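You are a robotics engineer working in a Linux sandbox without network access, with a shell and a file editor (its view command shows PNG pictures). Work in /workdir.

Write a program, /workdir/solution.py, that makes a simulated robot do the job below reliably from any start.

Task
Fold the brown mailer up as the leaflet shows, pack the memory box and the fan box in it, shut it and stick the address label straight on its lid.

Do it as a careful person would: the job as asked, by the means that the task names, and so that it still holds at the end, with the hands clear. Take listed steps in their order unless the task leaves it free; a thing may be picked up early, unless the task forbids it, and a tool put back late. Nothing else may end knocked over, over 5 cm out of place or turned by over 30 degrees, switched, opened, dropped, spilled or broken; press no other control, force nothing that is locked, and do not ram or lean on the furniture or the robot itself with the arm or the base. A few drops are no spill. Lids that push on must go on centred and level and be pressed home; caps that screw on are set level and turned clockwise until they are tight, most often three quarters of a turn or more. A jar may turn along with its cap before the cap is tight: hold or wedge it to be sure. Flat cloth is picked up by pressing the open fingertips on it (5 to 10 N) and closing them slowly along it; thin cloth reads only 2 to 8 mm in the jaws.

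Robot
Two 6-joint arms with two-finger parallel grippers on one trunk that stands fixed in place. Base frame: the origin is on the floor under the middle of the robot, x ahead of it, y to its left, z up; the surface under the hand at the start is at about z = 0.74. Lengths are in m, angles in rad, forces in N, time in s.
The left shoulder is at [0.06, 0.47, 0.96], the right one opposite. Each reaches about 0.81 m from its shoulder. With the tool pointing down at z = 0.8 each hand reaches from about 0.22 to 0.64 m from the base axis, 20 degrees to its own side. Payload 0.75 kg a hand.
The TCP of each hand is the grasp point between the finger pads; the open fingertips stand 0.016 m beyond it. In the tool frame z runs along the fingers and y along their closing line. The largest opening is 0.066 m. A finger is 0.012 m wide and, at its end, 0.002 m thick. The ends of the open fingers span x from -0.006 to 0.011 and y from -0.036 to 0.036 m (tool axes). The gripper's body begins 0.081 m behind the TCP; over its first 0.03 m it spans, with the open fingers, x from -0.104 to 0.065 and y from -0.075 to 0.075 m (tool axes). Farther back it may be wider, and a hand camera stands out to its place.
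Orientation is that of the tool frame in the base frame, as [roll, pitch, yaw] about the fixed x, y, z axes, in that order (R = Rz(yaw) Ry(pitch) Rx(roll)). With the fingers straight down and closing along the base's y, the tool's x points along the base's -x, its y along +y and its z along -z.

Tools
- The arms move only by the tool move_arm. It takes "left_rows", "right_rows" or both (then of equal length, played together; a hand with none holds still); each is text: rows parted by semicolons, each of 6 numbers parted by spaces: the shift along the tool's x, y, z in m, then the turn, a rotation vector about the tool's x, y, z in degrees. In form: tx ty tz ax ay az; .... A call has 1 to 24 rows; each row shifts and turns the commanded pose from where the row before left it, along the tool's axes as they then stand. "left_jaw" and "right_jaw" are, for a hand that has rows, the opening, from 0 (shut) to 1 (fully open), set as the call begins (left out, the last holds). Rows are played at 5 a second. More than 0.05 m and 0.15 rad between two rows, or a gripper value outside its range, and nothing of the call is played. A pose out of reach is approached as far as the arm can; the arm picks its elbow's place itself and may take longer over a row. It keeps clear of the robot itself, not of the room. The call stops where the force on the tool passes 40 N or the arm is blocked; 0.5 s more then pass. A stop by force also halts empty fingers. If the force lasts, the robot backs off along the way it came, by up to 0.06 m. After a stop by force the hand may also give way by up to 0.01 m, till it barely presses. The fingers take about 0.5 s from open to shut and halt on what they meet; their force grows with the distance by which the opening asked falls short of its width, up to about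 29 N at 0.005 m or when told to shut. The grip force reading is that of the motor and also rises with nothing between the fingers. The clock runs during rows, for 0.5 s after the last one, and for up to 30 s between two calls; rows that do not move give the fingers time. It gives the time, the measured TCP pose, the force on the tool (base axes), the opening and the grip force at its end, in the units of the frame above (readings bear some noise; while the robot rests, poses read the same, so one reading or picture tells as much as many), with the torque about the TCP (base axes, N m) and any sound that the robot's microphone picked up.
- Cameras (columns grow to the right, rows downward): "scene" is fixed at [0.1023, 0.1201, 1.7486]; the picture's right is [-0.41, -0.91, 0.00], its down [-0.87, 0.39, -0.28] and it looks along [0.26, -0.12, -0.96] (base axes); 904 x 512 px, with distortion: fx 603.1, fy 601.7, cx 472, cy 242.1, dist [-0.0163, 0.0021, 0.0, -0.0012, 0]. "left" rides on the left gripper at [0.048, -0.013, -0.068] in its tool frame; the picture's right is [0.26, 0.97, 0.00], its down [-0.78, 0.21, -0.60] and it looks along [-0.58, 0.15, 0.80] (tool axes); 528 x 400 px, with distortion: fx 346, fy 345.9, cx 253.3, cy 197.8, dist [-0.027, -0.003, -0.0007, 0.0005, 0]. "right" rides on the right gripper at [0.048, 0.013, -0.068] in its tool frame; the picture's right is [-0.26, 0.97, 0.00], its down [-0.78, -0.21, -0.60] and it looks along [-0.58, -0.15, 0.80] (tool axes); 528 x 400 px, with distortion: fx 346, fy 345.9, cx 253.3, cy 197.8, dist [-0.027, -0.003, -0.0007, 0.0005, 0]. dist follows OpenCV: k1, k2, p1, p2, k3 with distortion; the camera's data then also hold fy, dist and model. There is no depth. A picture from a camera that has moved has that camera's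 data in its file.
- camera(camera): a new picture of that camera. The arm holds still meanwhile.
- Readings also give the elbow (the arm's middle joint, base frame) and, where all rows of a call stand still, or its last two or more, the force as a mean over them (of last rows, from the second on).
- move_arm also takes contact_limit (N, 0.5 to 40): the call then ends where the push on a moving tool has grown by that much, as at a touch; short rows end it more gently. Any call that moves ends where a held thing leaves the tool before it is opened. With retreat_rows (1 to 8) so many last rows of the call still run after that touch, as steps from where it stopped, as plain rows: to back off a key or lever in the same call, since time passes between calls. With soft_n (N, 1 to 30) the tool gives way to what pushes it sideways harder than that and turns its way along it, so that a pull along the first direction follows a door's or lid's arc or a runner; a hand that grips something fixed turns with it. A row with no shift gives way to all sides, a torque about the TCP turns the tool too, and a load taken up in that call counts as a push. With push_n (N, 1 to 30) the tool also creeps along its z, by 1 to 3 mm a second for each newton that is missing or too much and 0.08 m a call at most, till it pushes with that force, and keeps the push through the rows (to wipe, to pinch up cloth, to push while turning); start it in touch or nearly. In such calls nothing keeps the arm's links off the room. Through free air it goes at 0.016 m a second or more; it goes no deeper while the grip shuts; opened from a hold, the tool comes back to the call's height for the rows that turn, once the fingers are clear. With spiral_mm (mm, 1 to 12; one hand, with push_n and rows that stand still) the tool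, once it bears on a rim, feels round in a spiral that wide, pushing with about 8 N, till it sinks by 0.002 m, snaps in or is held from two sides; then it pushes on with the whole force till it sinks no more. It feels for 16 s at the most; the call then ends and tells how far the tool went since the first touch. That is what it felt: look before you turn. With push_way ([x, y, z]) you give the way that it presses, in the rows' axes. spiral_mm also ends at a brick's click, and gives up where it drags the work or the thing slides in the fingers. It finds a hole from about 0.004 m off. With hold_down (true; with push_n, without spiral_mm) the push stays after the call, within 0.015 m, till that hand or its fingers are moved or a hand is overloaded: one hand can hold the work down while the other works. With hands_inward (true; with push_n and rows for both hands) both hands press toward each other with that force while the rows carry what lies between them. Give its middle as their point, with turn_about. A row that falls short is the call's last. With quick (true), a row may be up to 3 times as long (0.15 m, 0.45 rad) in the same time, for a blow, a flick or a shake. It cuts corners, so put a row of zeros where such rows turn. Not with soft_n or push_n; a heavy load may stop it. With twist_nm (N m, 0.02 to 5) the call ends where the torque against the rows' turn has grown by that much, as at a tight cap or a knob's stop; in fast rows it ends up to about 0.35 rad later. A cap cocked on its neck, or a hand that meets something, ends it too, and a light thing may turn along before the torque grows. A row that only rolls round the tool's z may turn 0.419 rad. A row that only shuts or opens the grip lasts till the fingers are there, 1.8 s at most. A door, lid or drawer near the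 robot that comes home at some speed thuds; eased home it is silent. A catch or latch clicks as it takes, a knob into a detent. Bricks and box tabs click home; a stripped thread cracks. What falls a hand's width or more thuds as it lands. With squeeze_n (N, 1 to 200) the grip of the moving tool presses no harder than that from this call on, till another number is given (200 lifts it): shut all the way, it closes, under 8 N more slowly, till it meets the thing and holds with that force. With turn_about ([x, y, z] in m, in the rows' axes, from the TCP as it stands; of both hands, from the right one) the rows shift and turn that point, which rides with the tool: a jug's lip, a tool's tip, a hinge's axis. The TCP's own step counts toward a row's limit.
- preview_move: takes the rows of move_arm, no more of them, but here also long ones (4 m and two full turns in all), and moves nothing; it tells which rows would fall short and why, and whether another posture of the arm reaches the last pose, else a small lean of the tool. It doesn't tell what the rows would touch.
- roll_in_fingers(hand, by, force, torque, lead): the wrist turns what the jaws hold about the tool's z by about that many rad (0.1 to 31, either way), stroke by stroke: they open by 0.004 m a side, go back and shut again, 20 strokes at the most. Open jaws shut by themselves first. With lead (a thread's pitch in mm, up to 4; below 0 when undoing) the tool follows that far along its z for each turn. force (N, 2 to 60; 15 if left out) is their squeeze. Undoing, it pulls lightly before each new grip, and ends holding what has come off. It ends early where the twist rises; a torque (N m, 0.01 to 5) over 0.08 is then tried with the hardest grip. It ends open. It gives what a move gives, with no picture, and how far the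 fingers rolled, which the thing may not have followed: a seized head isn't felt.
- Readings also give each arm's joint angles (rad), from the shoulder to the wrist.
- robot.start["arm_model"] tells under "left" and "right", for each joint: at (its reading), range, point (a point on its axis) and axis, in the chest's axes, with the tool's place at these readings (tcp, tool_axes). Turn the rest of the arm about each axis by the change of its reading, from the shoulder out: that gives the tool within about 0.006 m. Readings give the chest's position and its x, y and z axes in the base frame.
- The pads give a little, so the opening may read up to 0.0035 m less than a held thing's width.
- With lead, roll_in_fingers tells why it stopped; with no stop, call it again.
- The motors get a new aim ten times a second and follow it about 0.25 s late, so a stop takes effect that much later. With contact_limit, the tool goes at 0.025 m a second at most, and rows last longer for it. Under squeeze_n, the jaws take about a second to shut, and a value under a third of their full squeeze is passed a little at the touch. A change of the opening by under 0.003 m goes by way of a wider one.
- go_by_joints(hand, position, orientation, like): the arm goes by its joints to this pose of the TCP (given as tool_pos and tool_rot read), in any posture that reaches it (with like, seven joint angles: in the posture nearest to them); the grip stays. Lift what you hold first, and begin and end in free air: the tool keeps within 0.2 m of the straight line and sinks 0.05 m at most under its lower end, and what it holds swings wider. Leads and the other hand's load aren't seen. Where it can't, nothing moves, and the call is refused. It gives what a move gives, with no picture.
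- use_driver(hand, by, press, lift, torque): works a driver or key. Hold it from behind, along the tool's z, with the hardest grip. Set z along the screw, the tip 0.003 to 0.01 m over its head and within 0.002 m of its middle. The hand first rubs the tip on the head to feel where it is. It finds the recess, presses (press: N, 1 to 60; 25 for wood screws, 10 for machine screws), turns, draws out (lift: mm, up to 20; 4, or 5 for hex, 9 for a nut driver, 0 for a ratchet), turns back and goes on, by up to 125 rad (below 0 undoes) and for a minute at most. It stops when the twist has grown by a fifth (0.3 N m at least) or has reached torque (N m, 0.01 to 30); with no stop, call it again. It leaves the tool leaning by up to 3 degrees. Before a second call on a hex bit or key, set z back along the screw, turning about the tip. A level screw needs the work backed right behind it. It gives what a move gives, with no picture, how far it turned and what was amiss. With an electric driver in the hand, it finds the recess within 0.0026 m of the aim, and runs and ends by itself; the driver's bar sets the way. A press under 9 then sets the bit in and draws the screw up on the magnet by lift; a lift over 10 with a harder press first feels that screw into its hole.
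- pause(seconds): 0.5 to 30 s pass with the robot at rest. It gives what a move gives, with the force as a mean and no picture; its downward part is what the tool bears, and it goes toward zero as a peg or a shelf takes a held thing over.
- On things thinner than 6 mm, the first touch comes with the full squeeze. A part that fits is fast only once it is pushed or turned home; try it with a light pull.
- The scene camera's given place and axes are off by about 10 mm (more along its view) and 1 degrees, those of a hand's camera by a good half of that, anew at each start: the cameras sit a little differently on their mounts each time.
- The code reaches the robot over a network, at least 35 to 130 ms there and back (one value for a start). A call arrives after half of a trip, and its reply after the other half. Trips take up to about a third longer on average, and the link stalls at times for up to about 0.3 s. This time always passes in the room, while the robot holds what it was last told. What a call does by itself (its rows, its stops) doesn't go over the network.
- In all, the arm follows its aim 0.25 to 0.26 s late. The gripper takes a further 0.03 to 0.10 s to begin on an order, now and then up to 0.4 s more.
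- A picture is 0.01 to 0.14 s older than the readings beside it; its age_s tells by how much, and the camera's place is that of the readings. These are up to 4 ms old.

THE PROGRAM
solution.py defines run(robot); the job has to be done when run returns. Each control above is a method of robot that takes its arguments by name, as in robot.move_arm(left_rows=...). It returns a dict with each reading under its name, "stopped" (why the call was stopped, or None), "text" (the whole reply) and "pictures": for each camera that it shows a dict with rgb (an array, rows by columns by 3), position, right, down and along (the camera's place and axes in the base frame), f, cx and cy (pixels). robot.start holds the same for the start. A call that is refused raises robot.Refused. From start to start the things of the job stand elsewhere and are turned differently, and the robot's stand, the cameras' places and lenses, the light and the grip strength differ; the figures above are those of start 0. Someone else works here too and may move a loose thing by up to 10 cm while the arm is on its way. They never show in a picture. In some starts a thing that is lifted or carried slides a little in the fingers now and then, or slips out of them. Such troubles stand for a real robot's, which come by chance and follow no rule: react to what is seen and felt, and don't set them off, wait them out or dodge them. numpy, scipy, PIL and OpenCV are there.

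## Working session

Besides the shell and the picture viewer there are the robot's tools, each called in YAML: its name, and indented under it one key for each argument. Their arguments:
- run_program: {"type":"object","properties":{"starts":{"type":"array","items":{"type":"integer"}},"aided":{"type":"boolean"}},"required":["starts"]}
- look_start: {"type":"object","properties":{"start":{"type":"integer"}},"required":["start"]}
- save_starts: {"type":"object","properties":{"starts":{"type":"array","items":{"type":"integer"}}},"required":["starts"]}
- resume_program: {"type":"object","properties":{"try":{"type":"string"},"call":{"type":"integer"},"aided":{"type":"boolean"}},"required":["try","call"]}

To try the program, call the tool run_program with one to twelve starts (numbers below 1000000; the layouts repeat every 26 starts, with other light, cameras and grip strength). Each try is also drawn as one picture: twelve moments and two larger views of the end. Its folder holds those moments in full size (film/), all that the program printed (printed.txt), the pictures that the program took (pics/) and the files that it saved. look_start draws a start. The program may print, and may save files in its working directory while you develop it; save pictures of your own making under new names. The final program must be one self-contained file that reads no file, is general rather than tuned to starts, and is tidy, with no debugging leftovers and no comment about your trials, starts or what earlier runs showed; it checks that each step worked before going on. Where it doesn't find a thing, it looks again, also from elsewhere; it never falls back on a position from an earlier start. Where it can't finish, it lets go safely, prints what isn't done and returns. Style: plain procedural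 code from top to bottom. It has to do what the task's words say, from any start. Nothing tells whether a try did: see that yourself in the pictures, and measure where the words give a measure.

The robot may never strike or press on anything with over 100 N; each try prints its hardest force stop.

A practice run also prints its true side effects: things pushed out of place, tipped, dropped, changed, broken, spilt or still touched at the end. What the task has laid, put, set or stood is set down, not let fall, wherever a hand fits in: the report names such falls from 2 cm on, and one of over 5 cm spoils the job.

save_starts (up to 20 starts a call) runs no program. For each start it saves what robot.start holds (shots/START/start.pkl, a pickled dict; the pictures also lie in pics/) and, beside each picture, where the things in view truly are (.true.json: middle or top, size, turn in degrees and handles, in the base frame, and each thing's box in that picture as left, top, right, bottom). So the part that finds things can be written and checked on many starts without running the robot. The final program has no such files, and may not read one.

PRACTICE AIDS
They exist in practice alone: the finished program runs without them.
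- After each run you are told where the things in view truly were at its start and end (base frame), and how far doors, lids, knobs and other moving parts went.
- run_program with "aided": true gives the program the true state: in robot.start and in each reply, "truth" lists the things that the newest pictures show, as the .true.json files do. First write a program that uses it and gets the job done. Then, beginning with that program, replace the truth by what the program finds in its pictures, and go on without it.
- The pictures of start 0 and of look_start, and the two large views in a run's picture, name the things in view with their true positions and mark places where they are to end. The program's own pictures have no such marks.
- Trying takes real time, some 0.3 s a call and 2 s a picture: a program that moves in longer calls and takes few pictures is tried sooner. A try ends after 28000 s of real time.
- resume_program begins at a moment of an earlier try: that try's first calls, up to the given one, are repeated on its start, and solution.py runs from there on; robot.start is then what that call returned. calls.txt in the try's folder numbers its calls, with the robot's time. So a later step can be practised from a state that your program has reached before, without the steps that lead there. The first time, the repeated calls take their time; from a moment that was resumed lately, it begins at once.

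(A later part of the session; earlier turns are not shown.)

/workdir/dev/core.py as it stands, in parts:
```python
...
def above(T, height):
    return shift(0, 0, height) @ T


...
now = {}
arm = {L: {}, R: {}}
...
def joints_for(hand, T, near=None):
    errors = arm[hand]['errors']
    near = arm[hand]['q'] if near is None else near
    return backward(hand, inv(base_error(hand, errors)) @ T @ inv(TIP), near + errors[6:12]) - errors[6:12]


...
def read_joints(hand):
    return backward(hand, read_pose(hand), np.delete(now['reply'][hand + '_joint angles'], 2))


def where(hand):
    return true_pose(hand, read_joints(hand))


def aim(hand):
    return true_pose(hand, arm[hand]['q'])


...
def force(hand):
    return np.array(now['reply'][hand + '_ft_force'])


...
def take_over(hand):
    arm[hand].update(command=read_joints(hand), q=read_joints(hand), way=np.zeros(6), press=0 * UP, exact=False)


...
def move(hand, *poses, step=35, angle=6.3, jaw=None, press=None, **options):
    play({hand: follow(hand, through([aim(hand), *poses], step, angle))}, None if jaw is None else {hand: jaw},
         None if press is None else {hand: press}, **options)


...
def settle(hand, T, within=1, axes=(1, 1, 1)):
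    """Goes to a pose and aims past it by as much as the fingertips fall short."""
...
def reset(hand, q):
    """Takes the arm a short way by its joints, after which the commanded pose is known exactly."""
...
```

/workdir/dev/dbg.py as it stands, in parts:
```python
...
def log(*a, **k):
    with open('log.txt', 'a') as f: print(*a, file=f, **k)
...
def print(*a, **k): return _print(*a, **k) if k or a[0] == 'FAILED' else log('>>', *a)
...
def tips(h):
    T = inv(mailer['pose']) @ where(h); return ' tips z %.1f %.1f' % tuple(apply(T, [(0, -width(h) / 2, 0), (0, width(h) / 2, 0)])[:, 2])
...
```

```bash
cd /workdir && for s in 91 93 97 112 110; do echo == $s; grep -E "ground|slid|pressed|pinched|begun|raised|Trying" runs/068_start$s/log.txt | head -24 | cut -c1-120; done
```

```text
== 91
  #124 ground tips z -0.9 5.9 l(-35,-98,3)e(-0,-0,3)F(-2,0,8)w65.8
  #130 slid tips z 0.4 6.8 l(-35,-90,4)e(-1,-3,1)F(-1,-3,3)w65.8
  #132 pressed tips z -1.3 1.7 l(-36,-88,0)e(-1,2,-0)F(2,-1,16)w65.8 M(0,4,-1)t0
  #133 pinched tips z -1.3 1.7 l(-36,-88,0)e(-1,2,-0)F(2,-2,16)w65.4 M(0,4,-1)t0
  #134 begun tips z 2.1 1.8 l(-36,-88,2)e(-1,2,-0)F(-1,-9,17)w65.3 M(0,4,-1)t0
  #135 raised l(-36,-74,29)e(-1,1,-0)F(-2,-9,17)w65.0 M(0,4,-1)t0 f=54
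  #170 ground tips z 7.4 0.2 l(-208,3,4)e(-1,0,1)F(1,-4,3)w65.6 f=86
  #176 slid tips z 9.0 1.9 l(-200,-0,5)e(-4,0,2)F(-3,2,-2)w65.4
  #178 pressed tips z 4.3 1.4 l(-199,1,3)e(-0,1,1)F(-10,3,19)w65.9
  #179 pinched tips z 3.7 1.3 l(-199,0,2)e(-0,0,1)F(-9,3,22)w51.8 M(9,2,0)t0
  #180 begun tips z 2.4 2.0 l(-191,-2,2)e(8,-2,-1)F(-6,5,7)w51.0 M(17,-0,0)t0
  #181 raised l(-179,-4,23)e(6,-4,-7)F(-0,-3,10)w49.9 M(20,2,1)t0
  #196 ground tips z 6.6 -0.4 l(-207,2,3)e(-1,-0,2)F(0,-4,4)w65.9
  #202 slid tips z 8.9 2.2 l(-200,1,6)e(-3,3,4)F(-2,3,4)w65.9
  #204 pressed tips z 4.5 1.8 l(-199,2,3)e(-0,2,2)F(-8,2,20)w65.9
  #205 pinched tips z 4.1 1.7 l(-199,1,3)e(-0,1,2)F(-8,2,23)w52.3 M(8,-1,-0)t0
  #206 begun tips z 2.5 2.3 l(-191,-2,2)e(8,-2,-0)F(-4,4,7)w51.2 M(15,-2,1)t0
  #207 raised l(-179,-2,23)e(5,-2,-6)F(-2,-2,9)w50.4 M(17,-2,1)t0
  #219 ground tips z 6.6 -0.4 l(-207,-1,3)e(-0,-1,2)F(-1,-1,6)w66.0
  #224 slid tips z 9.1 2.1 l(-200,1,6)e(-2,2,5)F(-2,-1,14)w65.9
  #226 pressed tips z 4.7 1.7 l(-197,1,3)e(2,1,2)F(-8,2,22)w66.0
  #227 pinched tips z 4.1 1.9 l(-199,1,3)e(0,1,2)F(-10,3,23)w51.2 M(7,0,0)t0
  #228 begun tips z 2.4 2.1 l(-192,-1,2)e(7,-1,-1)F(-6,7,7)w50.6 M(14,-1,0)t0
  #229 raised l(-179,-3,23)e(5,-3,-6)F(0,-2,10)w49.1 M(17,-1,1)t0
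== 93
  #132 ground tips z 0.9 8.1 l(-34,-97,4)e(-0,1,4)F(-3,-1,19)w65.9
  #140 slid tips z 2.5 9.2 l(-35,-89,6)e(-3,-1,-0)F(-1,-2,2)w65.9 M(0,3,-0)t0
  #142 pressed tips z 0.8 3.7 l(-37,-87,2)e(-2,2,-0)F(-0,-4,23)w65.3 M(0,4,-1)t0
  #143 pinched tips z 0.7 3.7 l(-37,-87,2)e(-2,2,-0)F(1,-3,18)w65.2 M(0,4,-1)t0
  #144 begun tips z 3.5 3.7 l(-36,-87,4)e(-1,3,-1)F(-1,-8,18)w65.1 M(0,4,-1)t0
  #145 raised l(-37,-74,30)e(-2,1,-1)F(-1,-9,18)w65.1 M(0,4,-1)t0 f=54
  #177 ground tips z 8.5 1.5 l(-207,-1,5)e(-0,1,5)F(1,-5,15)w65.4 f=85
  #185 slid tips z 10.9 4.3 l(-200,1,8)e(-2,4,6)F(-2,1,15)w65.5
  #187 pressed tips z 6.8 4.1 l(-196,1,5)e(3,1,3)F(-7,1,23)w66.0 M(3,-1,0)t0
  #188 pinched tips z 5.9 4.1 l(-198,1,5)e(1,1,2)F(-9,1,22)w51.0 M(8,-1,0)t0
  #189 begun tips z 4.1 4.3 l(-190,-2,4)e(9,-2,-0)F(-4,4,6)w49.6 M(15,-2,0)t0
  #190 raised l(-179,-3,25)e(6,-3,-6)F(-1,-3,8)w49.7 M(16,-2,0)t0
  #203 ground tips z 8.3 1.4 l(-207,-0,5)e(-1,0,4)F(-0,-2,11)w66.0
  #208 slid tips z 10.9 4.2 l(-200,1,8)e(-3,3,6)F(-3,2,13)w65.9
  #210 pressed tips z 6.6 4.2 l(-198,2,5)e(1,2,2)F(-8,1,23)w66.0
  #211 pinched tips z 5.7 4.1 l(-200,1,5)e(-1,1,2)F(-9,2,23)w51.4 M(5,-1,-0)t0
  #212 begun tips z 4.2 4.4 l(-191,-1,4)e(8,-1,-0)F(-6,6,7)w49.9 M(13,-1,1)t0
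  #213 raised l(-179,-3,25)e(6,-3,-6)F(-0,-4,8)w49.1 M(15,-1,1)t0
  #226 ground tips z 8.6 1.4 l(-207,-0,5)e(1,-0,5)F(1,-4,14)w65.5
  #234 slid tips z 11.1 4.3 l(-199,1,8)e(-0,3,6)F(-2,-0,12)w65.8
  #236 pressed tips z 6.6 4.0 l(-196,1,5)e(3,1,2)F(-9,3,20)w66.1 M(4,0,0)t0
  #237 pinched tips z 6.0 4.1 l(-198,0,5)e(1,0,2)F(-8,2,25)w51.3 M(9,-1,0)t0
  #238 begun tips z 4.1 4.1 l(-191,-2,4)e(8,-2,-0)F(-5,8,6)w50.2 M(15,-2,0)t0
  #239 raised l(-178,-4,25)e(7,-4,-6)F(-1,-4,8)w49.0 M(18,-2,1)t0
== 97
  #92 ground tips z -0.0 6.7 l(-36,-98,3)e(-1,-0,2)F(-2,-1,13)w66.0
  #95 slid tips z 1.0 7.3 l(-35,-90,4)e(-2,-3,-1)F(-3,-4,3)w66.0 M(1,3,-0)t0
  #97 pressed tips z -0.4 2.2 l(-37,-89,1)e(-2,1,-1)F(-1,-8,23)w66.0 M(-0,4,-0)t0
  #98 pinched tips z -0.5 2.1 l(-37,-89,1)e(-2,1,-1)F(0,-9,28)w65.7 M(-0,3,-0)t0
  #99 begun tips z 2.6 2.3 l(-37,-89,2)e(-2,1,-1)F(-2,-12,20)w65.2 M(-0,4,-0)t0
  #100 raised l(-37,-74,30)e(-2,0,-0)F(-1,-11,18)w65.1 M(-0,4,-0)t0 f=54
  #130 ground tips z 6.6 -0.2 l(-207,-1,3)e(-0,-0,4)F(1,-4,10)w65.3 f=86
  #138 slid tips z 8.6 2.2 l(-200,1,5)e(-3,2,5)F(-1,-1,9)w65.4
  #140 pressed tips z 4.8 1.9 l(-198,2,3)e(1,2,2)F(-6,-4,26)w66.1 M(4,-0,0)t0
  #141 pinched tips z 4.2 2.1 l(-201,2,3)e(-2,2,2)F(-9,-1,26)w52.1 M(8,1,0)t0
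  #142 begun tips z 2.4 2.1 l(-192,1,2)e(7,1,-1)F(-6,5,7)w51.4 M(17,-0,0)t0
  #143 raised l(-179,-1,23)e(6,-1,-6)F(-2,-2,10)w48.9 M(19,3,1)t0
  #155 ground tips z 6.4 -0.3 l(-207,-1,3)e(-0,-1,2)F(-1,-3,8)w66.0
  #160 slid tips z 9.1 2.6 l(-200,1,6)e(-4,1,5)F(-1,-3,14)w66.0
  #162 pressed tips z 4.9 2.3 l(-199,2,4)e(-0,2,2)F(-9,-1,26)w66.0
  #163 pinched tips z 4.6 2.6 l(-202,2,4)e(-3,2,2)F(-10,-1,25)w52.1 M(5,0,0)t0
  #164 begun tips z 2.5 2.4 l(-192,0,2)e(7,0,-1)F(-6,6,10)w51.1 M(14,0,0)t0
  #165 raised l(-179,-2,23)e(6,-2,-6)F(-2,-1,9)w49.0 M(17,0,0)t0
  #179 ground tips z 6.8 -0.3 l(-207,-2,3)e(-1,-2,2)F(1,-3,13)w65.7
  #184 slid tips z 8.3 1.3 l(-200,0,5)e(-1,0,0)F(-1,4,-4)w66.1
  #186 pressed tips z 2.8 -0.1 l(-195,-1,1)e(4,-1,0)F(-8,0,23)w66.1 M(8,1,1)t0
  #187 pinched tips z 2.4 -0.5 l(-196,-1,1)e(3,-1,-0)F(-8,-1,22)w63.6 M(8,1,1)t0
  #188 begun tips z 2.5 2.4 l(-193,-1,2)e(6,-1,-0)F(-7,4,10)w63.6 M(10,2,2)t0
  #189 raised l(-178,-1,29)e(7,-1,-0)F(0,-5,19)w63.1 M(12,6,3)t0 li=53
== 112
  #119 ground tips z -0.9 6.1 l(-35,-96,3)e(-0,1,1)F(-1,0,9)w65.8
  #123 slid tips z 0.5 7.4 l(-35,-90,4)e(-0,-1,-1)F(6,-3,-5)w66.1
  #125 pressed tips z -1.3 2.0 l(-34,-82,0)e(1,7,-0)F(4,-7,25)w66.1 M(1,8,-1)t0
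  #126 pinched tips z -1.3 1.7 l(-34,-84,0)e(1,5,-0)F(2,-7,23)w61.3 M(1,8,-1)t0
  #127 begun tips z 0.8 1.9 l(-35,-79,1)e(0,11,-1)F(5,-8,12)w59.6 M(1,13,-1)t0
  #128 raised l(-36,-65,22)e(-1,10,-7)F(-2,1,12)w48.6 M(2,14,-2)t0
  #144 ground tips z -0.8 6.0 l(-34,-98,3)e(-2,1,-2)F(-8,3,5)w65.5
  #149 slid tips z 0.8 7.7 l(-35,-89,4)e(-0,-2,0)F(7,-3,-4)w65.6
  #151 pressed tips z -1.3 1.9 l(-34,-82,0)e(1,7,-0)F(-3,-6,24)w65.9 M(1,7,-0)t0
  #152 pinched tips z -1.1 1.8 l(-34,-86,0)e(1,3,-0)F(1,-9,23)w57.5 M(1,7,-0)t0
  #153 begun tips z 1.3 2.1 l(-35,-79,2)e(0,10,-1)F(5,-7,12)w57.2 M(1,15,-1)t0
  #154 raised l(-36,-65,23)e(-1,10,-7)F(-2,1,12)w48.9 M(0,17,-2)t0
  #169 ground tips z -0.9 5.7 l(-37,-97,2)e(-1,-0,0)F(1,-1,6)w65.5
  #176 slid tips z 0.6 7.6 l(-35,-89,4)e(-2,-1,-0)F(-6,1,-0)w65.8
  #178 pressed tips z -1.4 1.8 l(-35,-86,0)e(0,4,-0)F(2,-8,26)w65.8 M(-0,4,-0)t0
  #179 pinched tips z -1.2 1.8 l(-35,-87,0)e(0,2,-0)F(0,-8,23)w62.7 M(-0,4,-0)t0
  #180 begun tips z 1.2 2.1 l(-36,-80,2)e(-1,10,-1)F(7,-7,11)w61.9 M(-0,12,-1)t0
  #181 raised l(-37,-63,23)e(-2,11,-7)F(-3,2,12)w49.3 M(0,13,-1)t0
  #197 ground tips z -0.1 6.9 l(-33,-99,3)e(-2,1,-1)F(-6,2,4)w66.0
  #202 slid tips z 2.3 9.3 l(-34,-89,6)e(-0,0,0)F(2,-1,-2)w66.0
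  #204 pressed tips z -0.9 2.2 l(-36,-83,1)e(-1,7,-1)F(4,-7,19)w66.0 M(-0,7,-1)t0
  #205 pinched tips z -1.0 1.9 l(-36,-84,0)e(-1,5,-1)F(5,-8,21)w63.2 M(-0,7,-1)t0
  #206 begun tips z 0.8 2.0 l(-37,-77,1)e(-2,13,-2)F(7,-5,10)w62.5 M(-1,14,-2)t0
  #207 raised l(-38,-64,23)e(-3,11,-7)F(-2,-0,10)w49.7 M(-1,14,-2)t0
== 110
>> Trying again: the memory box slipped in the fingers
>> Trying again: the memory box slipped in the fingers
>> Trying again: the memory box is not in the hand
>> Trying again: the memory box slipped in the fingers
  #205 ground tips z -0.8 6.2 l(-35,-98,3)e(0,-1,1)F(-3,-1,6)w65.7
  #210 slid tips z 1.8 8.6 l(-35,-89,5)e(-2,2,5)F(-8,-2,16)w65.7
  #212 pressed tips z 1.5 4.2 l(-35,-88,3)e(0,1,2)F(1,-9,27)w65.7
  #213 pinched tips z 1.4 3.4 l(-35,-92,2)e(0,-2,2)F(5,-9,31)w52.4 M(1,4,-1)t0
  #214 begun tips z 2.0 1.9 l(-35,-90,2)e(0,-1,-1)F(-0,-10,20)w50.2 M(2,5,-1)t0
  #215 raised l(-37,-74,23)e(-2,1,-7)F(-3,-6,10)w49.8 M(1,11,-2)t0
  #228 ground tips z -1.0 6.1 l(-35,-97,3)e(1,1,2)F(1,1,6)w65.9
  #233 slid tips z 0.1 7.0 l(-36,-89,4)e(-2,-1,-0)F(-5,-4,3)w66.0
  #235 pressed tips z -1.1 1.8 l(-38,-85,0)e(-3,5,-0)F(4,-4,22)w65.9 M(-0,6,-1)t0
  #236 pinched tips z -1.0 1.8 l(-38,-85,0)e(-3,4,-0)F(3,-6,21)w64.8 M(-0,6,-1)t0
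  #237 begun tips z 1.8 1.7 l(-39,-85,2)e(-4,5,-1)F(-4,-9,19)w64.5 M(-0,6,-1)t0
  #238 raised l(-39,-70,29)e(-4,5,-0)F(-5,-6,19)w64.4 M(0,8,-2)t0 f=53
  #272 ground tips z 5.9 -0.9 l(-207,0,2)e(-1,2,1)F(-1,-3,3)w65.6 f=84 b=0
  #274 slid tips z 7.7 0.7 l(-199,-1,4)e(-0,-1,0)F(-1,2,-4)w65.9 M(2,1,0)t0
  #276 pressed tips z 1.5 -1.4 l(-192,0,0)e(7,0,-0)F(-6,0,19)w65.5 M(10,1,1)t0
  #277 pinched tips z 1.6 -1.4 l(-192,0,0)e(7,0,-0)F(-5,-0,20)w64.7 M(9,1,1)t0
  #278 begun tips z 1.7 1.3 l(-191,-0,1)e(8,-0,-1)F(-5,5,8)w64.5 M(10,2,2)t0
  #279 raised l(-178,-1,28)e(7,-1,-1)F(1,-5,17)w63.0 M(12,5,3)t0 li=52
  #430 pinched l(-90,0,22)e(0,0,-1)F(2,-5,1)w8.4 lt=69 li=111
  #434 pinched l(-90,-1,24)e(0,-1,-0)F(-0,1,0)w8.2
```

```bash
cd /workdir && for d in runs/067* runs/065*; do echo -n "${d:5} "; grep -E " raised " $d/log.txt | grep -v "lo=" | head -7 | grep -oE "w[0-9.]+" | tr '\n' ' '; echo; done; for s in 94 ; do grep -E "slid|pressed|pinched|begun|raised|Trying" runs/067_start$s/log.txt | head -12 | cut -c1-120; done; grep -E "ground|Trying|look|!!|NOWAY" runs/068_start83/log.txt | head -20 | cut -c1-200
```

```text
067_start79 w65.0 w63.1 
067_start80 
067_start82 w65.2 w62.7 
067_start83 
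067_start84 w64.8 w62.8 
067_start85 w65.2 w62.8 
067_start86 w49.3 w48.5 w48.7 w63.6 w62.8 
067_start87 w64.4 w63.1 
067_start88 w62.4 w62.8 
067_start89 w65.4 w62.9 
067_start90 w65.1 w62.9 
067_start94 w50.2 w49.3 w49.5 w50.0 w49.1 w49.6 w49.4 
065_start52 w64.4 w63.1 
065_start55 w63.2 w63.0 
065_start59 w65.1 w63.0 
065_start62 w64.5 w62.2 
065_start64 w62.1 w62.9 
065_start68 
065_start73 w65.2 w62.8 
065_start76 w65.3 w62.9 
  #148 slid tips z -0.6 4.1 l(-34,-97,2)e(3,-20,-1)F(-3,-21,16)w66.1
  #150 pressed tips z -0.6 2.5 l(-37,-88,1)e(-2,2,-0)F(3,-1,24)w66.1 M(-2,7,-0)t0
  #151 pinched tips z -0.8 2.1 l(-37,-89,1)e(-2,1,-1)F(2,-7,23)w63.4 M(-1,6,-0)t0
  #152 raised l(-37,-73,24)e(-2,2,-6)F(-1,-5,10)w50.2 M(-1,5,-0)t0
  #168 slid tips z -0.4 4.0 l(-36,-96,2)e(-4,-18,-1)F(-9,-22,21)w66.0
  #170 pressed tips z -0.6 2.2 l(-37,-89,1)e(-2,0,-0)F(2,-6,25)w64.9 M(-1,5,0)t0
  #171 pinched tips z -0.6 2.2 l(-37,-89,1)e(-2,1,-0)F(-0,-8,24)w63.9 M(-1,5,0)t0
  #172 raised l(-37,-73,23)e(-2,1,-7)F(0,-7,11)w49.3 M(-1,5,0)t0
  #188 slid tips z -0.3 3.9 l(-37,-95,2)e(-7,-17,-1)F(-11,-21,23)w66.0
  #190 pressed tips z -0.4 2.4 l(-37,-89,1)e(-2,0,-0)F(1,-8,26)w65.7 M(-0,6,-0)t0
  #191 pinched tips z -0.5 2.3 l(-37,-90,1)e(-2,-0,-0)F(1,-8,28)w65.2 M(-0,6,-0)t0
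  #192 raised l(-37,-74,23)e(-2,1,-7)F(-2,-7,10)w49.5 M(-0,5,-0)t0
#102 look 0.93 1.2s moved (37.8,-32.5,-6.9) err (0.5,0.3,0.1)t0 f=0/0 
  !! 108 {'stopped': 'stopped in row 5 (left hand): the force on the tool passed its limit at 40 N (the readings are from after the '}
>> Trying again: stopped in row 5 (left hand): the force on the tool passed its limit at 40 N (the readings are from after the stop); the commanded pose is now the measured one
#118 look 0.93 1.1s moved (-0.2,-0.1,0.0) err (0.3,0.2,0.1)t0 f=-0/0 
  !! 124 {'stopped': 'stopped in row 5 (left hand): the force on the tool passed its limit at 40 N (the readings are from after the '}
>> Trying again: stopped in row 5 (left hand): the force on the tool passed its limit at 40 N (the readings are from after the stop); the commanded pose is now the measured one
#134 look 0.93 0.8s moved (-0.1,-0.4,0.0) err (0.2,-0.2,0.1)t0 f=0/0 
  !! 139 {'stopped': 'stopped in row 5 (left hand): the force on the tool passed its limit at 40 N (the readings are from after the '}
>> Trying again: stopped in row 5 (left hand): the force on the tool passed its limit at 40 N (the readings are from after the stop); the commanded pose is now the measured one
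#149 look 0.93 0.8s moved (-0.3,-0.3,-0.0) err (-0.1,-0.5,0.1)t0 f=1/0 
  !! 154 {'stopped': 'stopped in row 5 (left hand): the force on the tool passed its limit at 40 N (the readings are from after the '}
>> Trying again: stopped in row 5 (left hand): the force on the tool passed its limit at 40 N (the readings are from after the stop); the commanded pose is now the measured one
#164 look 0.93 1.1s moved (-0.3,0.7,-0.0) err (-0.4,0.2,0.1)t0 f=0 
  !! 170 {'stopped': 'stopped in row 5 (left hand): the force on the tool passed its limit at 40 N (the readings are from after the '}
>> Trying again: stopped in row 5 (left hand): the force on the tool passed its limit at 40 N (the readings are from after the stop); the commanded pose is now the measured one
#180 look 0.93 0.8s moved (-0.2,-1.7,0.0) err (0.3,-0.4,0.1)t0 f=0/0 
  !! 186 {'stopped': 'stopped in row 5 (left hand): the force on the tool passed its limit at 40 N (the readings are from after the '}
>> Trying again: stopped in row 5 (left hand): the force on the tool passed its limit at 40 N (the readings are from after the stop); the commanded pose is now the measured one
#196 look 0.90 1.2s moved (-1.7,1.4,-0.2) err (-0.3,0.1,-0.1)t0 f=0/0 
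```

```bash
cd /workdir && sed -n '/^def viewpoints/,$p' dev/part_3see.py; ls runs/068_start83; tail -30 runs/068_start83/calls.txt | cut -c1-200
```

```text
def viewpoints(hand, points, distances, tilt, count):
    """Poses in free air, with their joint angles, from which most of the points can be seen."""
    target, found = (points.min(0) + points.max(0)) / 2, []
    lean, toward = tilt * dice.random(30000) ** 0.6, dice.uniform(0, 360, 30000)
    eyes = target + np.c_[sin(lean) * cos(toward), sin(lean) * sin(toward), cos(lean)] * dice.uniform(*distances, (30000, 1))
    for eye in eyes[np.linalg.norm(eyes - SHOULDER[hand], axis=1) < 660][:3000]:
        T = gaze(hand, eye, target - eye, dice.uniform(0, 360))
        q = joints_for(hand, T, np.array([0, 0, 1.4, 0, 1.4, 0]))
        if slack(q[None]) > 10 and q[4] > 0.3 and q[2] < 2.55 and abs(q[5]) < 2.7 and T[2, 3] > 120:
            found.append((in_sight(hand, T, points) + 0.2 * dice.random(), T, q))
            if len(found) == 4 * count:
                break
    found.sort(key=lambda entry: -entry[0])
    return list(islice(((T, q) for _, T, q in found if min(clearances(hand, [q]).values()) > 30), count))


def picture(hand):
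    wait(0.5)
    return develop(hand, now['robot'].camera(camera=hand)['pictures'][hand])


def view_from(hand, T):
    with suppress(Failed):
        travel(hand, T, 66)
    return picture(hand)


def view_of(hand, points, distances, tilt):
    for lean in (0, 15, 30, 45):
        options = viewpoints(hand, points, np.add(distances, (0, 2 * lean)), tilt + lean, 10)
        if options:
            return view_from(hand, min(options, key=lambda option: span(option[1], arm[hand]['q']))[0])
    raise Failed('the %s hand finds no place to look from' % hand)


# ---------------------------------------------------------------- following the mailer

def shrunk(view):
    """A view at a third of its size, with how much each pixel speaks for card. Brown beyond the table counts little."""
    card = np.clip((view['brown'] - mailer['brown'] + 0.16) / 0.07, -1, 1) * view['seen']
    card, seen = (cv2.blur(image, (3, 3))[::3, ::3].copy() for image in (card, view['seen']))
    lens, C = view['lens'] / [[3], [3], [1]], inv(things['table']) @ camera(view)
    rays = np.dstack([*np.indices(card.shape)[::-1], np.ones_like(card)]) @ (C[:3, :3] @ np.linalg.inv(lens)).T
    hits = C[:2, 3] + C[2, 3] * rays[..., :2] / np.maximum(-rays[..., 2:], 0.01)
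    card[(card > 0) & np.any(np.abs(hits) > TABLE_HALF, axis=2)] *= 0.15
    return {'card': card, 'seen': seen, 'lens': lens, 'inverse': inv(camera(view))}


def swaying():
    """The creases that give at a touch."""
    return ('lid',) if creases['left outer'] > 80 else ('back', 'front')


def state_of(x):
    return mailer['pose'] @ spot(*x[:3]), {name: creases[name] + change for name, change in zip(PANELS, x[3:])}


def changes(loose):
    return np.eye(3 + len(PANELS))[[0, 1, 2] + [3 + list(PANELS).index(name) for name in loose]] * np.r_[
        1, 1, 0.5, np.full(len(PANELS), 1.5)]


def rough_fits(views, loose, far):
    """Changes of the mailer's place and loose creases with which it covers much card in the views."""
    views, moves = [shrunk(view) for view in views], changes(dict.fromkeys([*loose, *swaying()]))
    reluctance = np.array([0.3 if name in loose else 4 for name in PANELS])

    @lru_cache(maxsize=None)
    def overlap(*x):
        M, angles = state_of(x)
        return sum(np.vdot(silhouette(view, view['inverse'] @ M, angles), view['card'])
                   for view in views) - reluctance @ np.abs(x[3:])

    def best(options):
        return max(options, key=lambda x: overlap(*x))

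    def scan(x):
        for name, change in zip(loose, moves[3:]):
            options = [x + change * k for k in range(-96, 97, 6)]
            x = best([x] + [option for option in options if -30 < state_of(option)[1][name] < 125])
        return x

    def climb(x):
        for step in (24, 12, 6, 3):
            for _ in range(8):
                last = x
                for change in step * moves:
                    x = best([x, x + change, x - change])
                if x is last:
                    break
        return x

    still = np.zeros(3 + len(PANELS))
    others = [climb(np.r_[dice.uniform(-90, 90, 2), yaw, still[3:]]) for yaw in (*range(-180, 180, 30), -10, 10) if far]
    others.sort(key=lambda x: abs(x[2]) - overlap(*x))
    return [still, scan(still), *[climb(scan(x)) for x in (climb(scan(still)), climb(still), *others[:3])]]


def fine_fit(views, loose, first):
    """Fits the mailer's outline to the edges nearby; gives the share of it that agrees, the pose and the angles."""
    spread = np.r_[300, 300, 300, [8 if name in loose else 2 if name in (*swaying(), 'back') else 0.4 for name in PANELS]]
    x, inverses = first, [inv(camera(view)) for view in views]

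    def misses(x):
        M, angles = state_of(x)
        return np.concatenate([misfit(view, C @ M, angles, found) for view, C, found in zip(views, inverses, pairs)])

    def residuals(x):
        miss = misses(x)
        return np.r_[miss / (1 + (6 * miss / reach) ** 2) ** 0.25, (x - first) / spread]

    for reach in (9, 7, 5, 3, 2):
        M, angles = state_of(x)
        pairs = [edges(view, C @ M, angles, reach) for view, C in zip(views, inverses)]
        x = least_squares(residuals, x, max_nfev=5).x
    return np.sum(np.abs(misses(x)) < 1.5) / (30 + sum(view['sought'] for view in views)), x


def track(views, loose, far=False):
    fits = [fine_fit(views, loose, np.array(x)) for x in dict.fromkeys(map(tuple, rough_fits(views, loose, far)))]
    agreement, x = max(fits, key=lambda fit: fit[0] - 0.001 * abs(fit[1][2]))
    return agreement, *state_of(x)


def telling_views(loose):
    """Two poses, well apart, from which changes of the mailer's place and loose creases alter its outline most."""
    points = np.vstack([apply(placed(name), SLABS[name]) for name in PANELS])
    distance = 150 + 0.45 * np.linalg.norm(np.ptp(points, axis=0))
    options, gains, rays = viewpoints(L, points, (distance - 80, distance + 20), 45, 30), [], []
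    if len(options) < 2:
        raise Failed('there is no place to look at the mailer from')
    for T, _ in options:
        masks = [silhouette(mailer['frame'], inv(T @ mount(L)) @ M, angles) * mailer['frame']['seen']
                 for M, angles in map(state_of, [np.zeros(3 + len(PANELS)), *(6 * changes(loose)), *(-40 * changes(loose)[3:])])]
        gains.append(np.array([np.abs(mask - masks[0]).sum() for mask in masks[1:]]))
        rays.append((T @ mount(L))[:3, 2])

    def worth(pair):
        i, j = pair
        way = span(arm[L]['q'], options[i][1]) + span(options[i][1], options[j][1])
        return np.log(gains[i] + gains[j] + 8).sum() + 3 * min(np.linalg.norm(rays[i] - rays[j]), 0.7) - 0.12 * way

    return [options[i][0] for i in max(permutations(range(len(options)), 2), key=worth)]


def look(*loose):
    """Brings the mailer's pose and creases up to date; the loose ones may be anywhere."""
    views = []
    for enough in (0.72, 0.62, 0.52, 0.42):
        views = views[-2:] + [view_from(L, T) for T in telling_views(loose)]
        agreement, pose, angles = track(views, loose, len(views) > 2)
        if agreement > enough:
            mailer['pose'] = pose
            creases.update({name: angles[name] for name in (*loose, *swaying(), 'back')})
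            return
        loose = list(dict.fromkeys([*loose, *swaying()]))
    raise Failed('the mailer is not seen')


@contextmanager
def attempt(*loose):
    """One try at something. If it goes wrong the hands back off. A look then tells what became of the named panels."""
    now['tries'] -= 1
    if now['tries'] < 0:
        raise Failed('it did not work in several tries')
    try:
        yield
    except Failed as trouble:
        print('Trying again:', trouble)
        back_off(L)
        if 'holding' not in now:
            back_off(R)
    if loose:
        look(*[name for name in loose if name != 'floor'])
calls.txt
data.pkl
film
film.png
log.txt
pics
printed.txt
solution.py
state_find_mailer.pkl
state_find_things.pkl
state_make_room.pkl
168 291.9 s move_arm
169 292.7 s move_arm
170 294.3 s move_arm
171 295.3 s move_arm
172 297.3 s move_arm
173 298.3 s move_arm
174 299.3 s go_by_joints
175 303.7 s move_arm
176 304.8 s pause
177 304.9 s camera
178 307.7 s move_arm
179 308.8 s pause
180 308.9 s camera
181 315.7 s move_arm
182 317.9 s move_arm
183 319.3 s move_arm
184 320.5 s move_arm
185 321.4 s move_arm
186 322.9 s move_arm
187 323.9 s move_arm
188 325.9 s move_arm
189 326.9 s move_arm
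190 327.9 s go_by_joints
191 331.7 s move_arm
192 332.8 s pause
193 332.9 s camera
194 335.5 s move_arm
195 336.6 s pause
196 336.6 s camera
197 338.0 s camera
```

```bash
cd /workdir && ls runs/068_start83/film; grep -E "slid|pressed|!!|Trying|NOWAY|Failed" runs/067_start83/log.txt | head -5 | cut -c1-220; cat runs/068_start83/printed.txt | head; python3 - <<'P'
import cv2,glob,numpy as np
fs=sorted(glob.glob('runs/068_start83/film/*.png'))
im=[cv2.imread(f) for f in fs]; print([i.shape for i in im][:2], fs)
P
```

```text
00_0s.png
01_17s.png
02_42s.png
03_65s.png
04_89s.png
05_111s.png
06_141s.png
07_167s.png
08_213s.png
09_252s.png
10_316s.png
11_338s.png
  !! 116 {'stopped': 'stopped in row 5 (left hand): the force on the tool passed its limit at 40 N (the readings are from after the '}
>> Trying again: stopped in row 5 (left hand): the force on the tool passed its limit at 40 N (the readings are from after the stop); the commanded pose is now the measured one
  !! 134 {'stopped': 'stopped in row 5 (left hand): the force on the tool passed its limit at 40 N (the readings are from after the '}
>> Trying again: stopped in row 5 (left hand): the force on the tool passed its limit at 40 N (the readings are from after the stop); the commanded pose is now the measured one
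  !! 150 {'stopped': 'stopped in row 5 (left hand): the force on the tool passed its limit at 40 N (the readings are from after the '}
FAILED fold_front
[(400, 640, 3), (400, 640, 3)] ['runs/068_start83/film/00_0s.png', 'runs/068_start83/film/01_17s.png', 'runs/068_start83/film/02_42s.png', 'runs/068_start83/film/03_65s.png', 'runs/068_start83/film/04_89s.png', 'runs/068_start83/film/05_111s.png', 'runs/068_start83/film/06_141s.png', 'runs/068_start83/film/07_167s.png', 'runs/068_start83/film/08_213s.png', 'runs/068_start83/film/09_252s.png', 'runs/068_start83/film/10_316s.png', 'runs/068_start83/film/11_338s.png']
```

View /workdir/runs/068_start83/film.png

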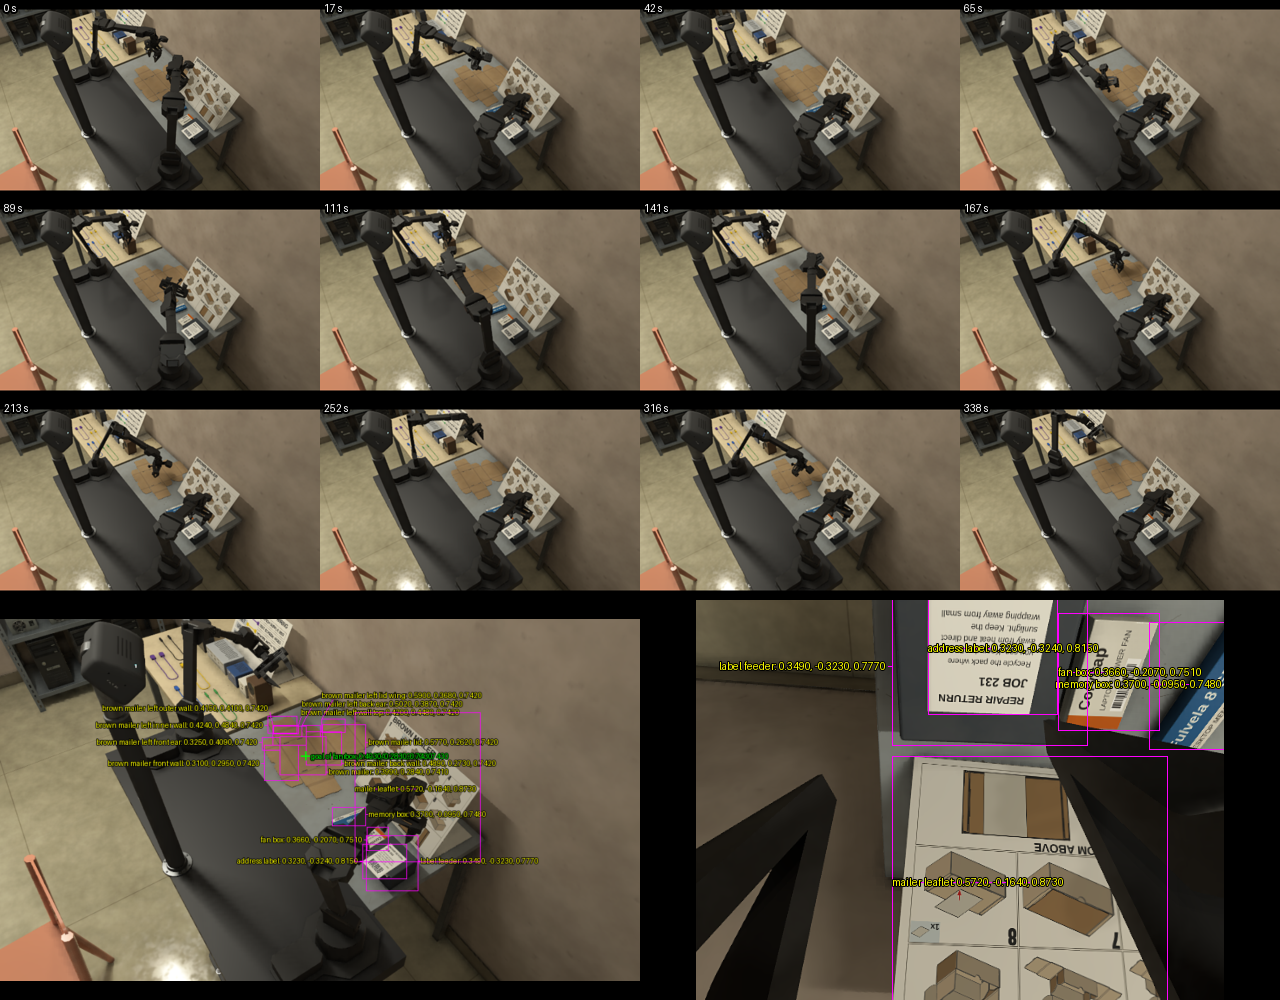

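```bash
cd /workdir && cat > dev/extra.py <<'P'
_run = run
def run(robot):
    global STEPS
    def probe():
        take_over(L); take_over(R)
        log(np.degrees(read_joints(L)), where(L)[:3,3], force(L))
        T = where(L); reset(L, joints_for(L, above(T, 20)))
        settle(L, T, 1.5)
        for i in range(10):
            try: move(L, above(aim(L), -1))
            except Failed as e: log(now['reply']['text']); break
            log(i, where(L)[:3,3], tips(L), force(L), now['reply']['left_wrist_torque'], np.degrees(read_joints(L)), 1000*(arm[L]['command']-read_joints(L)))
    STEPS = [(probe, '')]
    _run(robot)
P
dev/b - 068_start83:make_room; rm dev/extra.py; sed -n 100,110p runs/068_start83/calls.txt
```

```text
02:43:03
100 176.7 s move_arm
101 177.8 s pause
102 177.8 s camera
103 185.1 s move_arm
104 186.5 s move_arm
105 187.9 s move_arm
106 189.1 s move_arm
107 190.0 s move_arm
108 191.5 s move_arm
109 192.5 s move_arm
110 194.5 s move_armruns/068_start83/state_make_room.pkl clock 154.4 ['89', '154.4', 's']
```

resume_program:
  try: "runs/068_start83"
  call: 107
  aided: true

```text
start 83: the program ran to its end; ended at 203 s after 14 calls; force stops 0; side effects: none; picture: runs/069_start83/film.png
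truly, at the start (base frame, m): brown mailer middle [0.384, 0.199, 0.741], turned -90.0 degrees; memory box middle [0.37, -0.095, 0.748], turned 172.0 degrees; brown mailer inside top [0.388, 0.199, 0.743], turned -90.0 degrees; fan box middle [0.366, -0.207, 0.751], turned -177.0 degrees; address label middle [0.323, -0.324, 0.815], turned -87.0 degrees; brown mailer front wall middle [0.294, 0.199, 0.741], turned to 0.0 degrees (shut 90.0, open 0.0); brown mailer back wall middle [0.475, 0.199, 0.741], turned to -0.0 degrees (shut 90.0, open 0.0); brown mailer right outer wall middle [0.384, 0.071, 0.741], turned to -0.0 degrees (shut 90.0, open 0.0); brown mailer left outer wall middle [0.384, 0.326, 0.741], turned to -0.0 degrees (shut 90.0, open 0.0); brown mailer right front ear middle [0.295, 0.084, 0.741], turned to -0.0 degrees (shut 90.0, open 0.0); brown mailer left front ear middle [0.295, 0.314, 0.741], turned to -0.0 degrees (shut 90.0, open 0.0); brown mailer right back ear middle [0.473, 0.084, 0.741], turned to 0.0 degrees (shut 90.0, open 0.0); brown mailer left back ear middle [0.473, 0.314, 0.741], turned to 0.0 degrees (shut 90.0, open 0.0); brown mailer right wall top middle [0.384, 0.034, 0.741], turned to 0.0 degrees (shut 90.0, open 0.0); brown mailer left wall top middle [0.384, 0.364, 0.741], turned to 0.0 degrees (shut 90.0, open 0.0); brown mailer lid middle [0.563, 0.199, 0.741], turned to -0.0 degrees (shut 90.0, open 0.0)
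truly, at the end (base frame, m): brown mailer middle [0.399, 0.282, 0.741], turned -97.0 degrees; memory box middle [0.37, -0.095, 0.748], turned 172.0 degrees; brown mailer inside top [0.403, 0.281, 0.743], turned -97.0 degrees; fan box middle [0.366, -0.207, 0.751], turned -177.0 degrees; address label middle [0.323, -0.324, 0.815], turned -87.0 degrees; label feeder middle [0.349, -0.323, 0.777], turned -87.0 degrees; brown mailer left front ear middle [0.325, 0.407, 0.742], turned to 0.0 degrees (shut 90.0, open 0.0); brown mailer left inner wall middle [0.424, 0.482, 0.742], turned to 0.1 degrees (shut 90.0, open 0.0); brown mailer left wall top middle [0.42, 0.446, 0.742], turned to -0.0 degrees (shut 90.0, open 0.0); brown mailer left outer wall middle [0.415, 0.409, 0.742], turned to 0.0 degrees (shut 90.0, open 0.0); brown mailer front wall middle [0.31, 0.293, 0.742], turned to 0.1 degrees (shut 90.0, open 0.0); brown mailer left back ear middle [0.502, 0.385, 0.742], turned to 0.1 degrees (shut 90.0, open 0.0); mailer leaflet middle [0.572, -0.164, 0.873], turned -92.0 degrees; brown mailer back wall middle [0.489, 0.271, 0.742], turned to 0.0 degrees (shut 90.0, open 0.0); brown mailer left lid wing middle [0.591, 0.366, 0.742], turned to 0.0 degrees (shut 90.0, open 0.0); brown mailer right front ear middle [0.297, 0.179, 0.742], turned to 0.0 degrees (shut 90.0, open 0.0)
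truly, parts that move: brown mailer front wall turns from 90 (shut) to 0 (open) degrees: 0 at the start, 0 to 0.1 on the way, 0.1 at the end; brown mailer back wall turns from 90 (shut) to 0 (open) degrees: -0 at the start, -0 to 0.1 on the way, 0 at the end; brown mailer right outer wall turns from 90 (shut) to 0 (open) degrees: -0 at the start, -0 to 0.5 on the way, 0 at the end; brown mailer left outer wall turns from 90 (shut) to 0 (open) degrees: -0 at the start, -0 to 0.2 on the way, 0 at the end; brown mailer right front ear turns from 90 (shut) to 0 (open) degrees: -0 at the start, -0 to -0 on the way, 0 at the end; brown mailer left front ear turns from 90 (shut) to 0 (open) degrees: -0 at the start, -0 to -0 on the way, 0 at the end; brown mailer right back ear turns from 90 (shut) to 0 (open) degrees: 0 at the start, 0 to 0.1 on the way, 0.1 at the end; brown mailer left back ear turns from 90 (shut) to 0 (open) degrees: 0 at the start, 0 to 0.1 on the way, 0.1 at the end
```

```bash
cd /workdir && cut -c1-700 runs/069_start83/log.txt | head -30
```

```text
[ -6.8 -16.3 121.6   0.7  73.7 -10.9] [318.5 502.1 229.5] [ 0.1  0.6 -0.8]
0 [318.5 503.2 227.6]  tips z 227.9 227.3 [ 0.  -1.6  3. ] [0.04, 0.12, 0.09] [ -7.1 -16.2 121.9   0.9  73.3 -11.6] [-2.1  0.1 -5.5 -2.5  0.7  1.7]
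1 [318.4 503.2 227.5]  tips z 227.8 227.2 [-0.8 -0.7  2.9] [0.07, 0.12, 0.07] [ -7.2 -16.2 121.9   0.9  73.3 -11.6] [-1.3  1.1 -3.4 -3.5 -2.7  2.7]
2 [319.1 503.5 225.7]  tips z 226.0 225.4 [ 0.6 -0.8  3.6] [0.05, 0.08, 0.05] [ -7.2 -16.  122.    0.9  72.9 -11.6] [-1.2 -1.9 -3.3 -2.5  0.5  2.6]
3 [318.4 503.6 224.6]  tips z 224.9 224.3 [ 1.1 -0.6  2.9] [0.04, 0.1, 0.06] [ -7.2 -15.9 122.2   0.9  72.8 -11.7] [-0.1 -1.2 -4.3 -3.2 -1.4  3.9]
4 [318.8 503.4 223.8]  tips z 224.1 223.5 [ 0.5 -0.7  2.4] [0.0, 0.09, 0.06] [ -7.2 -15.8 122.3   0.9  72.6 -11.7] [-1.  -2.3 -2.6 -3.1 -2.   3. ]
5 [318.9 503.6 222.6]  tips z 222.9 222.3 [ 0.  -1.1  2.8] [0.1, 0.14, 0.06] [ -7.2 -15.7 122.4   0.9  72.4 -11.7] [-0.3 -2.9 -2.8 -3.2 -1.2  3.8]
6 [318.7 503.6 221.6]  tips z 221.9 221.3 [ 0.3 -0.3  3.2] [0.03, 0.11, 0.06] [ -7.2 -15.7 122.6   0.9  72.2 -11.7] [-0.2 -2.2 -3.4 -3.2 -1.3  3.9]
7 [318.7 503.5 220.4]  tips z 220.7 220.1 [0.7 0.  3. ] [0.0, 0.11, 0.05] [ -7.2 -15.7 122.9   0.9  71.8 -11.7] [-0.3 -1.1 -5.1 -3.6  1.3  4. ]
8 [318.7 503.5 220.2]  tips z 220.5 219.9 [-0.6 -1.1  2.6] [0.04, 0.08, -0.01] [ -7.2 -15.7 122.9   0.9  71.8 -11.7] [-0.3 -0.3 -3.1 -3.6 -1.5  4. ]
9 [318.6 503.5 218.6]  tips z 218.9 218.3 [ 0.3 -1.1  3. ] [0.0, 0.12, 0.04] [ -7.2 -15.6 123.1   0.9  71.5 -11.6] [-0.6 -1.9 -3.7 -3.1 -1.3  1.6]
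MARK probe 103 clock 203 cpu 0 pics 24
```

```bash
cd /workdir && sed -i "s/        take_over(L); take_over(R)/        now['reply'] = robot.start; take_over(L); take_over(R)/" solution.py && grep -n "robot.start; take" solution.py
```

```text
2264:        now['reply'] = robot.start; take_over(L); take_over(R)
```

resume_program:
  try: "runs/068_start83"
  call: 107
  aided: true

```text
start 83: the program ran to its end; ended at 203 s after 15 calls; force stops 0; side effects: mailer is still touched; picture: runs/070_start83/film.png
truly, at the start (base frame, m): brown mailer middle [0.384, 0.199, 0.741], turned -90.0 degrees; memory box middle [0.37, -0.095, 0.748], turned 172.0 degrees; brown mailer inside top [0.388, 0.199, 0.743], turned -90.0 degrees; fan box middle [0.366, -0.207, 0.751], turned -177.0 degrees; address label middle [0.323, -0.324, 0.815], turned -87.0 degrees; brown mailer front wall middle [0.294, 0.199, 0.741], turned to 0.0 degrees (shut 90.0, open 0.0); brown mailer back wall middle [0.475, 0.199, 0.741], turned to -0.0 degrees (shut 90.0, open 0.0); brown mailer right outer wall middle [0.384, 0.071, 0.741], turned to -0.0 degrees (shut 90.0, open 0.0); brown mailer left outer wall middle [0.384, 0.326, 0.741], turned to -0.0 degrees (shut 90.0, open 0.0); brown mailer right front ear middle [0.295, 0.084, 0.741], turned to -0.0 degrees (shut 90.0, open 0.0); brown mailer left front ear middle [0.295, 0.314, 0.741], turned to -0.0 degrees (shut 90.0, open 0.0); brown mailer right back ear middle [0.473, 0.084, 0.741], turned to 0.0 degrees (shut 90.0, open 0.0); brown mailer left back ear middle [0.473, 0.314, 0.741], turned to 0.0 degrees (shut 90.0, open 0.0); brown mailer right wall top middle [0.384, 0.034, 0.741], turned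 to 0.0 degrees (shut 90.0, open 0.0); brown mailer left wall top middle [0.384, 0.364, 0.741], turned to 0.0 degrees (shut 90.0, open 0.0); brown mailer lid middle [0.563, 0.199, 0.741], turned to -0.0 degrees (shut 90.0, open 0.0)
truly, at the end (base frame, m): brown mailer middle [0.4, 0.282, 0.741], turned -97.0 degrees; memory box middle [0.37, -0.095, 0.748], turned 172.0 degrees; brown mailer inside top [0.404, 0.281, 0.743], turned -97.0 degrees; fan box middle [0.366, -0.207, 0.751], turned -177.0 degrees; address label middle [0.323, -0.324, 0.815], turned -87.0 degrees; brown mailer back wall middle [0.49, 0.271, 0.741], turned to 0.0 degrees (shut 90.0, open 0.0); brown mailer left back ear middle [0.502, 0.385, 0.742], turned to 0.1 degrees (shut 90.0, open 0.0); brown mailer right back ear middle [0.474, 0.157, 0.742], turned to 0.1 degrees (shut 90.0, open 0.0); brown mailer left outer wall middle [0.415, 0.408, 0.742], turned to 0.0 degrees (shut 90.0, open 0.0); brown mailer front wall middle [0.31, 0.293, 0.742], turned to 0.1 degrees (shut 90.0, open 0.0); brown mailer lid middle [0.578, 0.26, 0.742], turned to 0.0 degrees (shut 90.0, open 0.0); brown mailer right outer wall middle [0.384, 0.155, 0.742], turned to 0.0 degrees (shut 90.0, open 0.0); brown mailer left wall top middle [0.42, 0.446, 0.742], turned to -0.0 degrees (shut 90.0, open 0.0); brown mailer right wall top middle [0.379, 0.118, 0.742], turned to -0.0 degrees (shut 90.0, open 0.0); brown mailer left lid wing middle [0.591, 0.366, 0.742], turned to 0.0 degrees (shut 90.0, open 0.0); brown mailer right lid wing middle [0.564, 0.153, 0.742], turned to 0.3 degrees (shut 90.0, open 0.0)
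truly, parts that move: brown mailer front wall turns from 90 (shut) to 0 (open) degrees: 0 at the start, 0 to 0.1 on the way, 0.1 at the end; brown mailer back wall turns from 90 (shut) to 0 (open) degrees: -0 at the start, -0 to -0 on the way, 0 at the end; brown mailer right outer wall turns from 90 (shut) to 0 (open) degrees: -0 at the start, -0 to -0 on the way, 0 at the end; brown mailer left outer wall turns from 90 (shut) to 0 (open) degrees: -0 at the start, -0 to 0.1 on the way, 0 at the end; brown mailer right front ear turns from 90 (shut) to 0 (open) degrees: -0 at the start, -0 to -0 on the way, -0 at the end; brown mailer left front ear turns from 90 (shut) to 0 (open) degrees: -0 at the start, -0 to -0 on the way, 0 at the end; brown mailer right back ear turns from 90 (shut) to 0 (open) degrees: 0 at the start, 0 to 0.1 on the way, 0.1 at the end; brown mailer left back ear turns from 90 (shut) to 0 (open) degrees: 0 at the start, 0 to 0.1 on the way, 0.1 at the end
```

```bash
cd /workdir && cut -c1-700 runs/070_start83/log.txt | head -30; cat dev/tables.json
```

```text
[ 26.9  34.  102.1   0.1  42.8  16. ] [439.2 281.    2.6] [-11.5  -2.6  13.3]
0 [440.2 281.9   2.6]  tips z 2.4 2.7 [ 2.4  0.9 10.7] [-0.28, 0.31, -0.23] [ 26.8  34.  102.   -0.   42.7  16.5] [12.2 -3.1  1.4  2.1 -4.5  3.5]
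1 [440.2 281.9   2.6]  tips z 2.4 2.8 [ 1.8  2.3 11.7] [-0.3, 0.33, -0.18] [ 26.9  34.  102.1  -0.2  42.6  16.6] [11.6 -0.4  0.7  4.  -5.9  1.6]
2 [440.2 281.8   2.6]  tips z 2.4 2.8 [ 0.3  2.7 13.3] [-0.3, 0.37, -0.1] [ 26.9  34.  102.1  -0.2  42.6  16.5] [11.4  1.9  0.8  3.9 -8.3  3.5]
3 [440.2 281.8   2.6]  tips z 2.4 2.8 [-0.3  3.1 14.7] [-0.34, 0.39, -0.23] [ 26.9  34.  102.1  -0.2  42.6  16.5] [ 11.4   4.2   0.6   3.9 -10.6   3.5]
4 [440.3 281.7   2.5]  tips z 2.3 2.7 [-1.   3.5 15.3] [-0.4, 0.44, -0.24] [ 26.9  34.  102.   -0.2  42.6  16.5] [ 11.3   6.1   1.1   3.8 -13.    3.4]
5 [440.4 281.7   2.5]  tips z 2.3 2.6 [-2.   3.7 18.3] [-0.41, 0.46, -0.24] [ 26.9  34.  102.1  -0.2  42.5  16.5] [ 11.1   9.3  -0.9   4.7 -12.5   2.6]
6 [440.4 281.6   2.5]  tips z 2.3 2.6 [-3.9  4.7 20. ] [-0.48, 0.5, -0.24] [ 26.9  34.  102.1  -0.2  42.5  16.5] [ 10.9  11.6  -0.9   4.6 -14.9   2.4]
7 [440.4 281.6   2.4]  tips z 2.2 2.5 [-4.7  3.6 22. ] [-0.49, 0.5, -0.24] [ 26.9  34.  102.1  -0.2  42.5  16.5] [ 10.9  13.7  -1.2   4.6 -17.    2.4]
8 [440.5 281.6   2.4]  tips z 2.2 2.5 [-5.4  6.  23.4] [-0.44, 0.57, -0.3] [ 26.8  34.  102.1  -0.   42.4  16.3] [ 11.9  16.2  -1.6   1.7 -18.7   5.6]
9 [440.4 281.4   2.4]  tips z 2.3 2.6 [-6.2  6.  24.8] [-0.53, 0.62, -0.33] [ 26.9  33.9 102.2  -0.1  42.3  16.4] [ 11.3  19.8  -3.9   2.5 -18.2   4.4]
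MARK probe 104 clock 203 cpu 0 pics 24
{"0": [485, 120], "1": [485, 70], "2": [585, 220], "3": [535, 120], "4": [485, 170], "5": [485, 70], "6": [535, 70], "7": [535, 170], "8": [485, 120], "9": [535, 170], "10": [485, 170], "11": [485, 220], "12": [485, 120], "13": [485, 170], "14": [485, 70], "15": [485, 120], "16": [535, 170], "17": [485, 120], "18": [485, 120], "19": [535, 170], "20": [485, 70], "21": [485, 220], "22": [485, 120], "23": [535, 170], "24": [535, 220], "25": [535, 70]}
```

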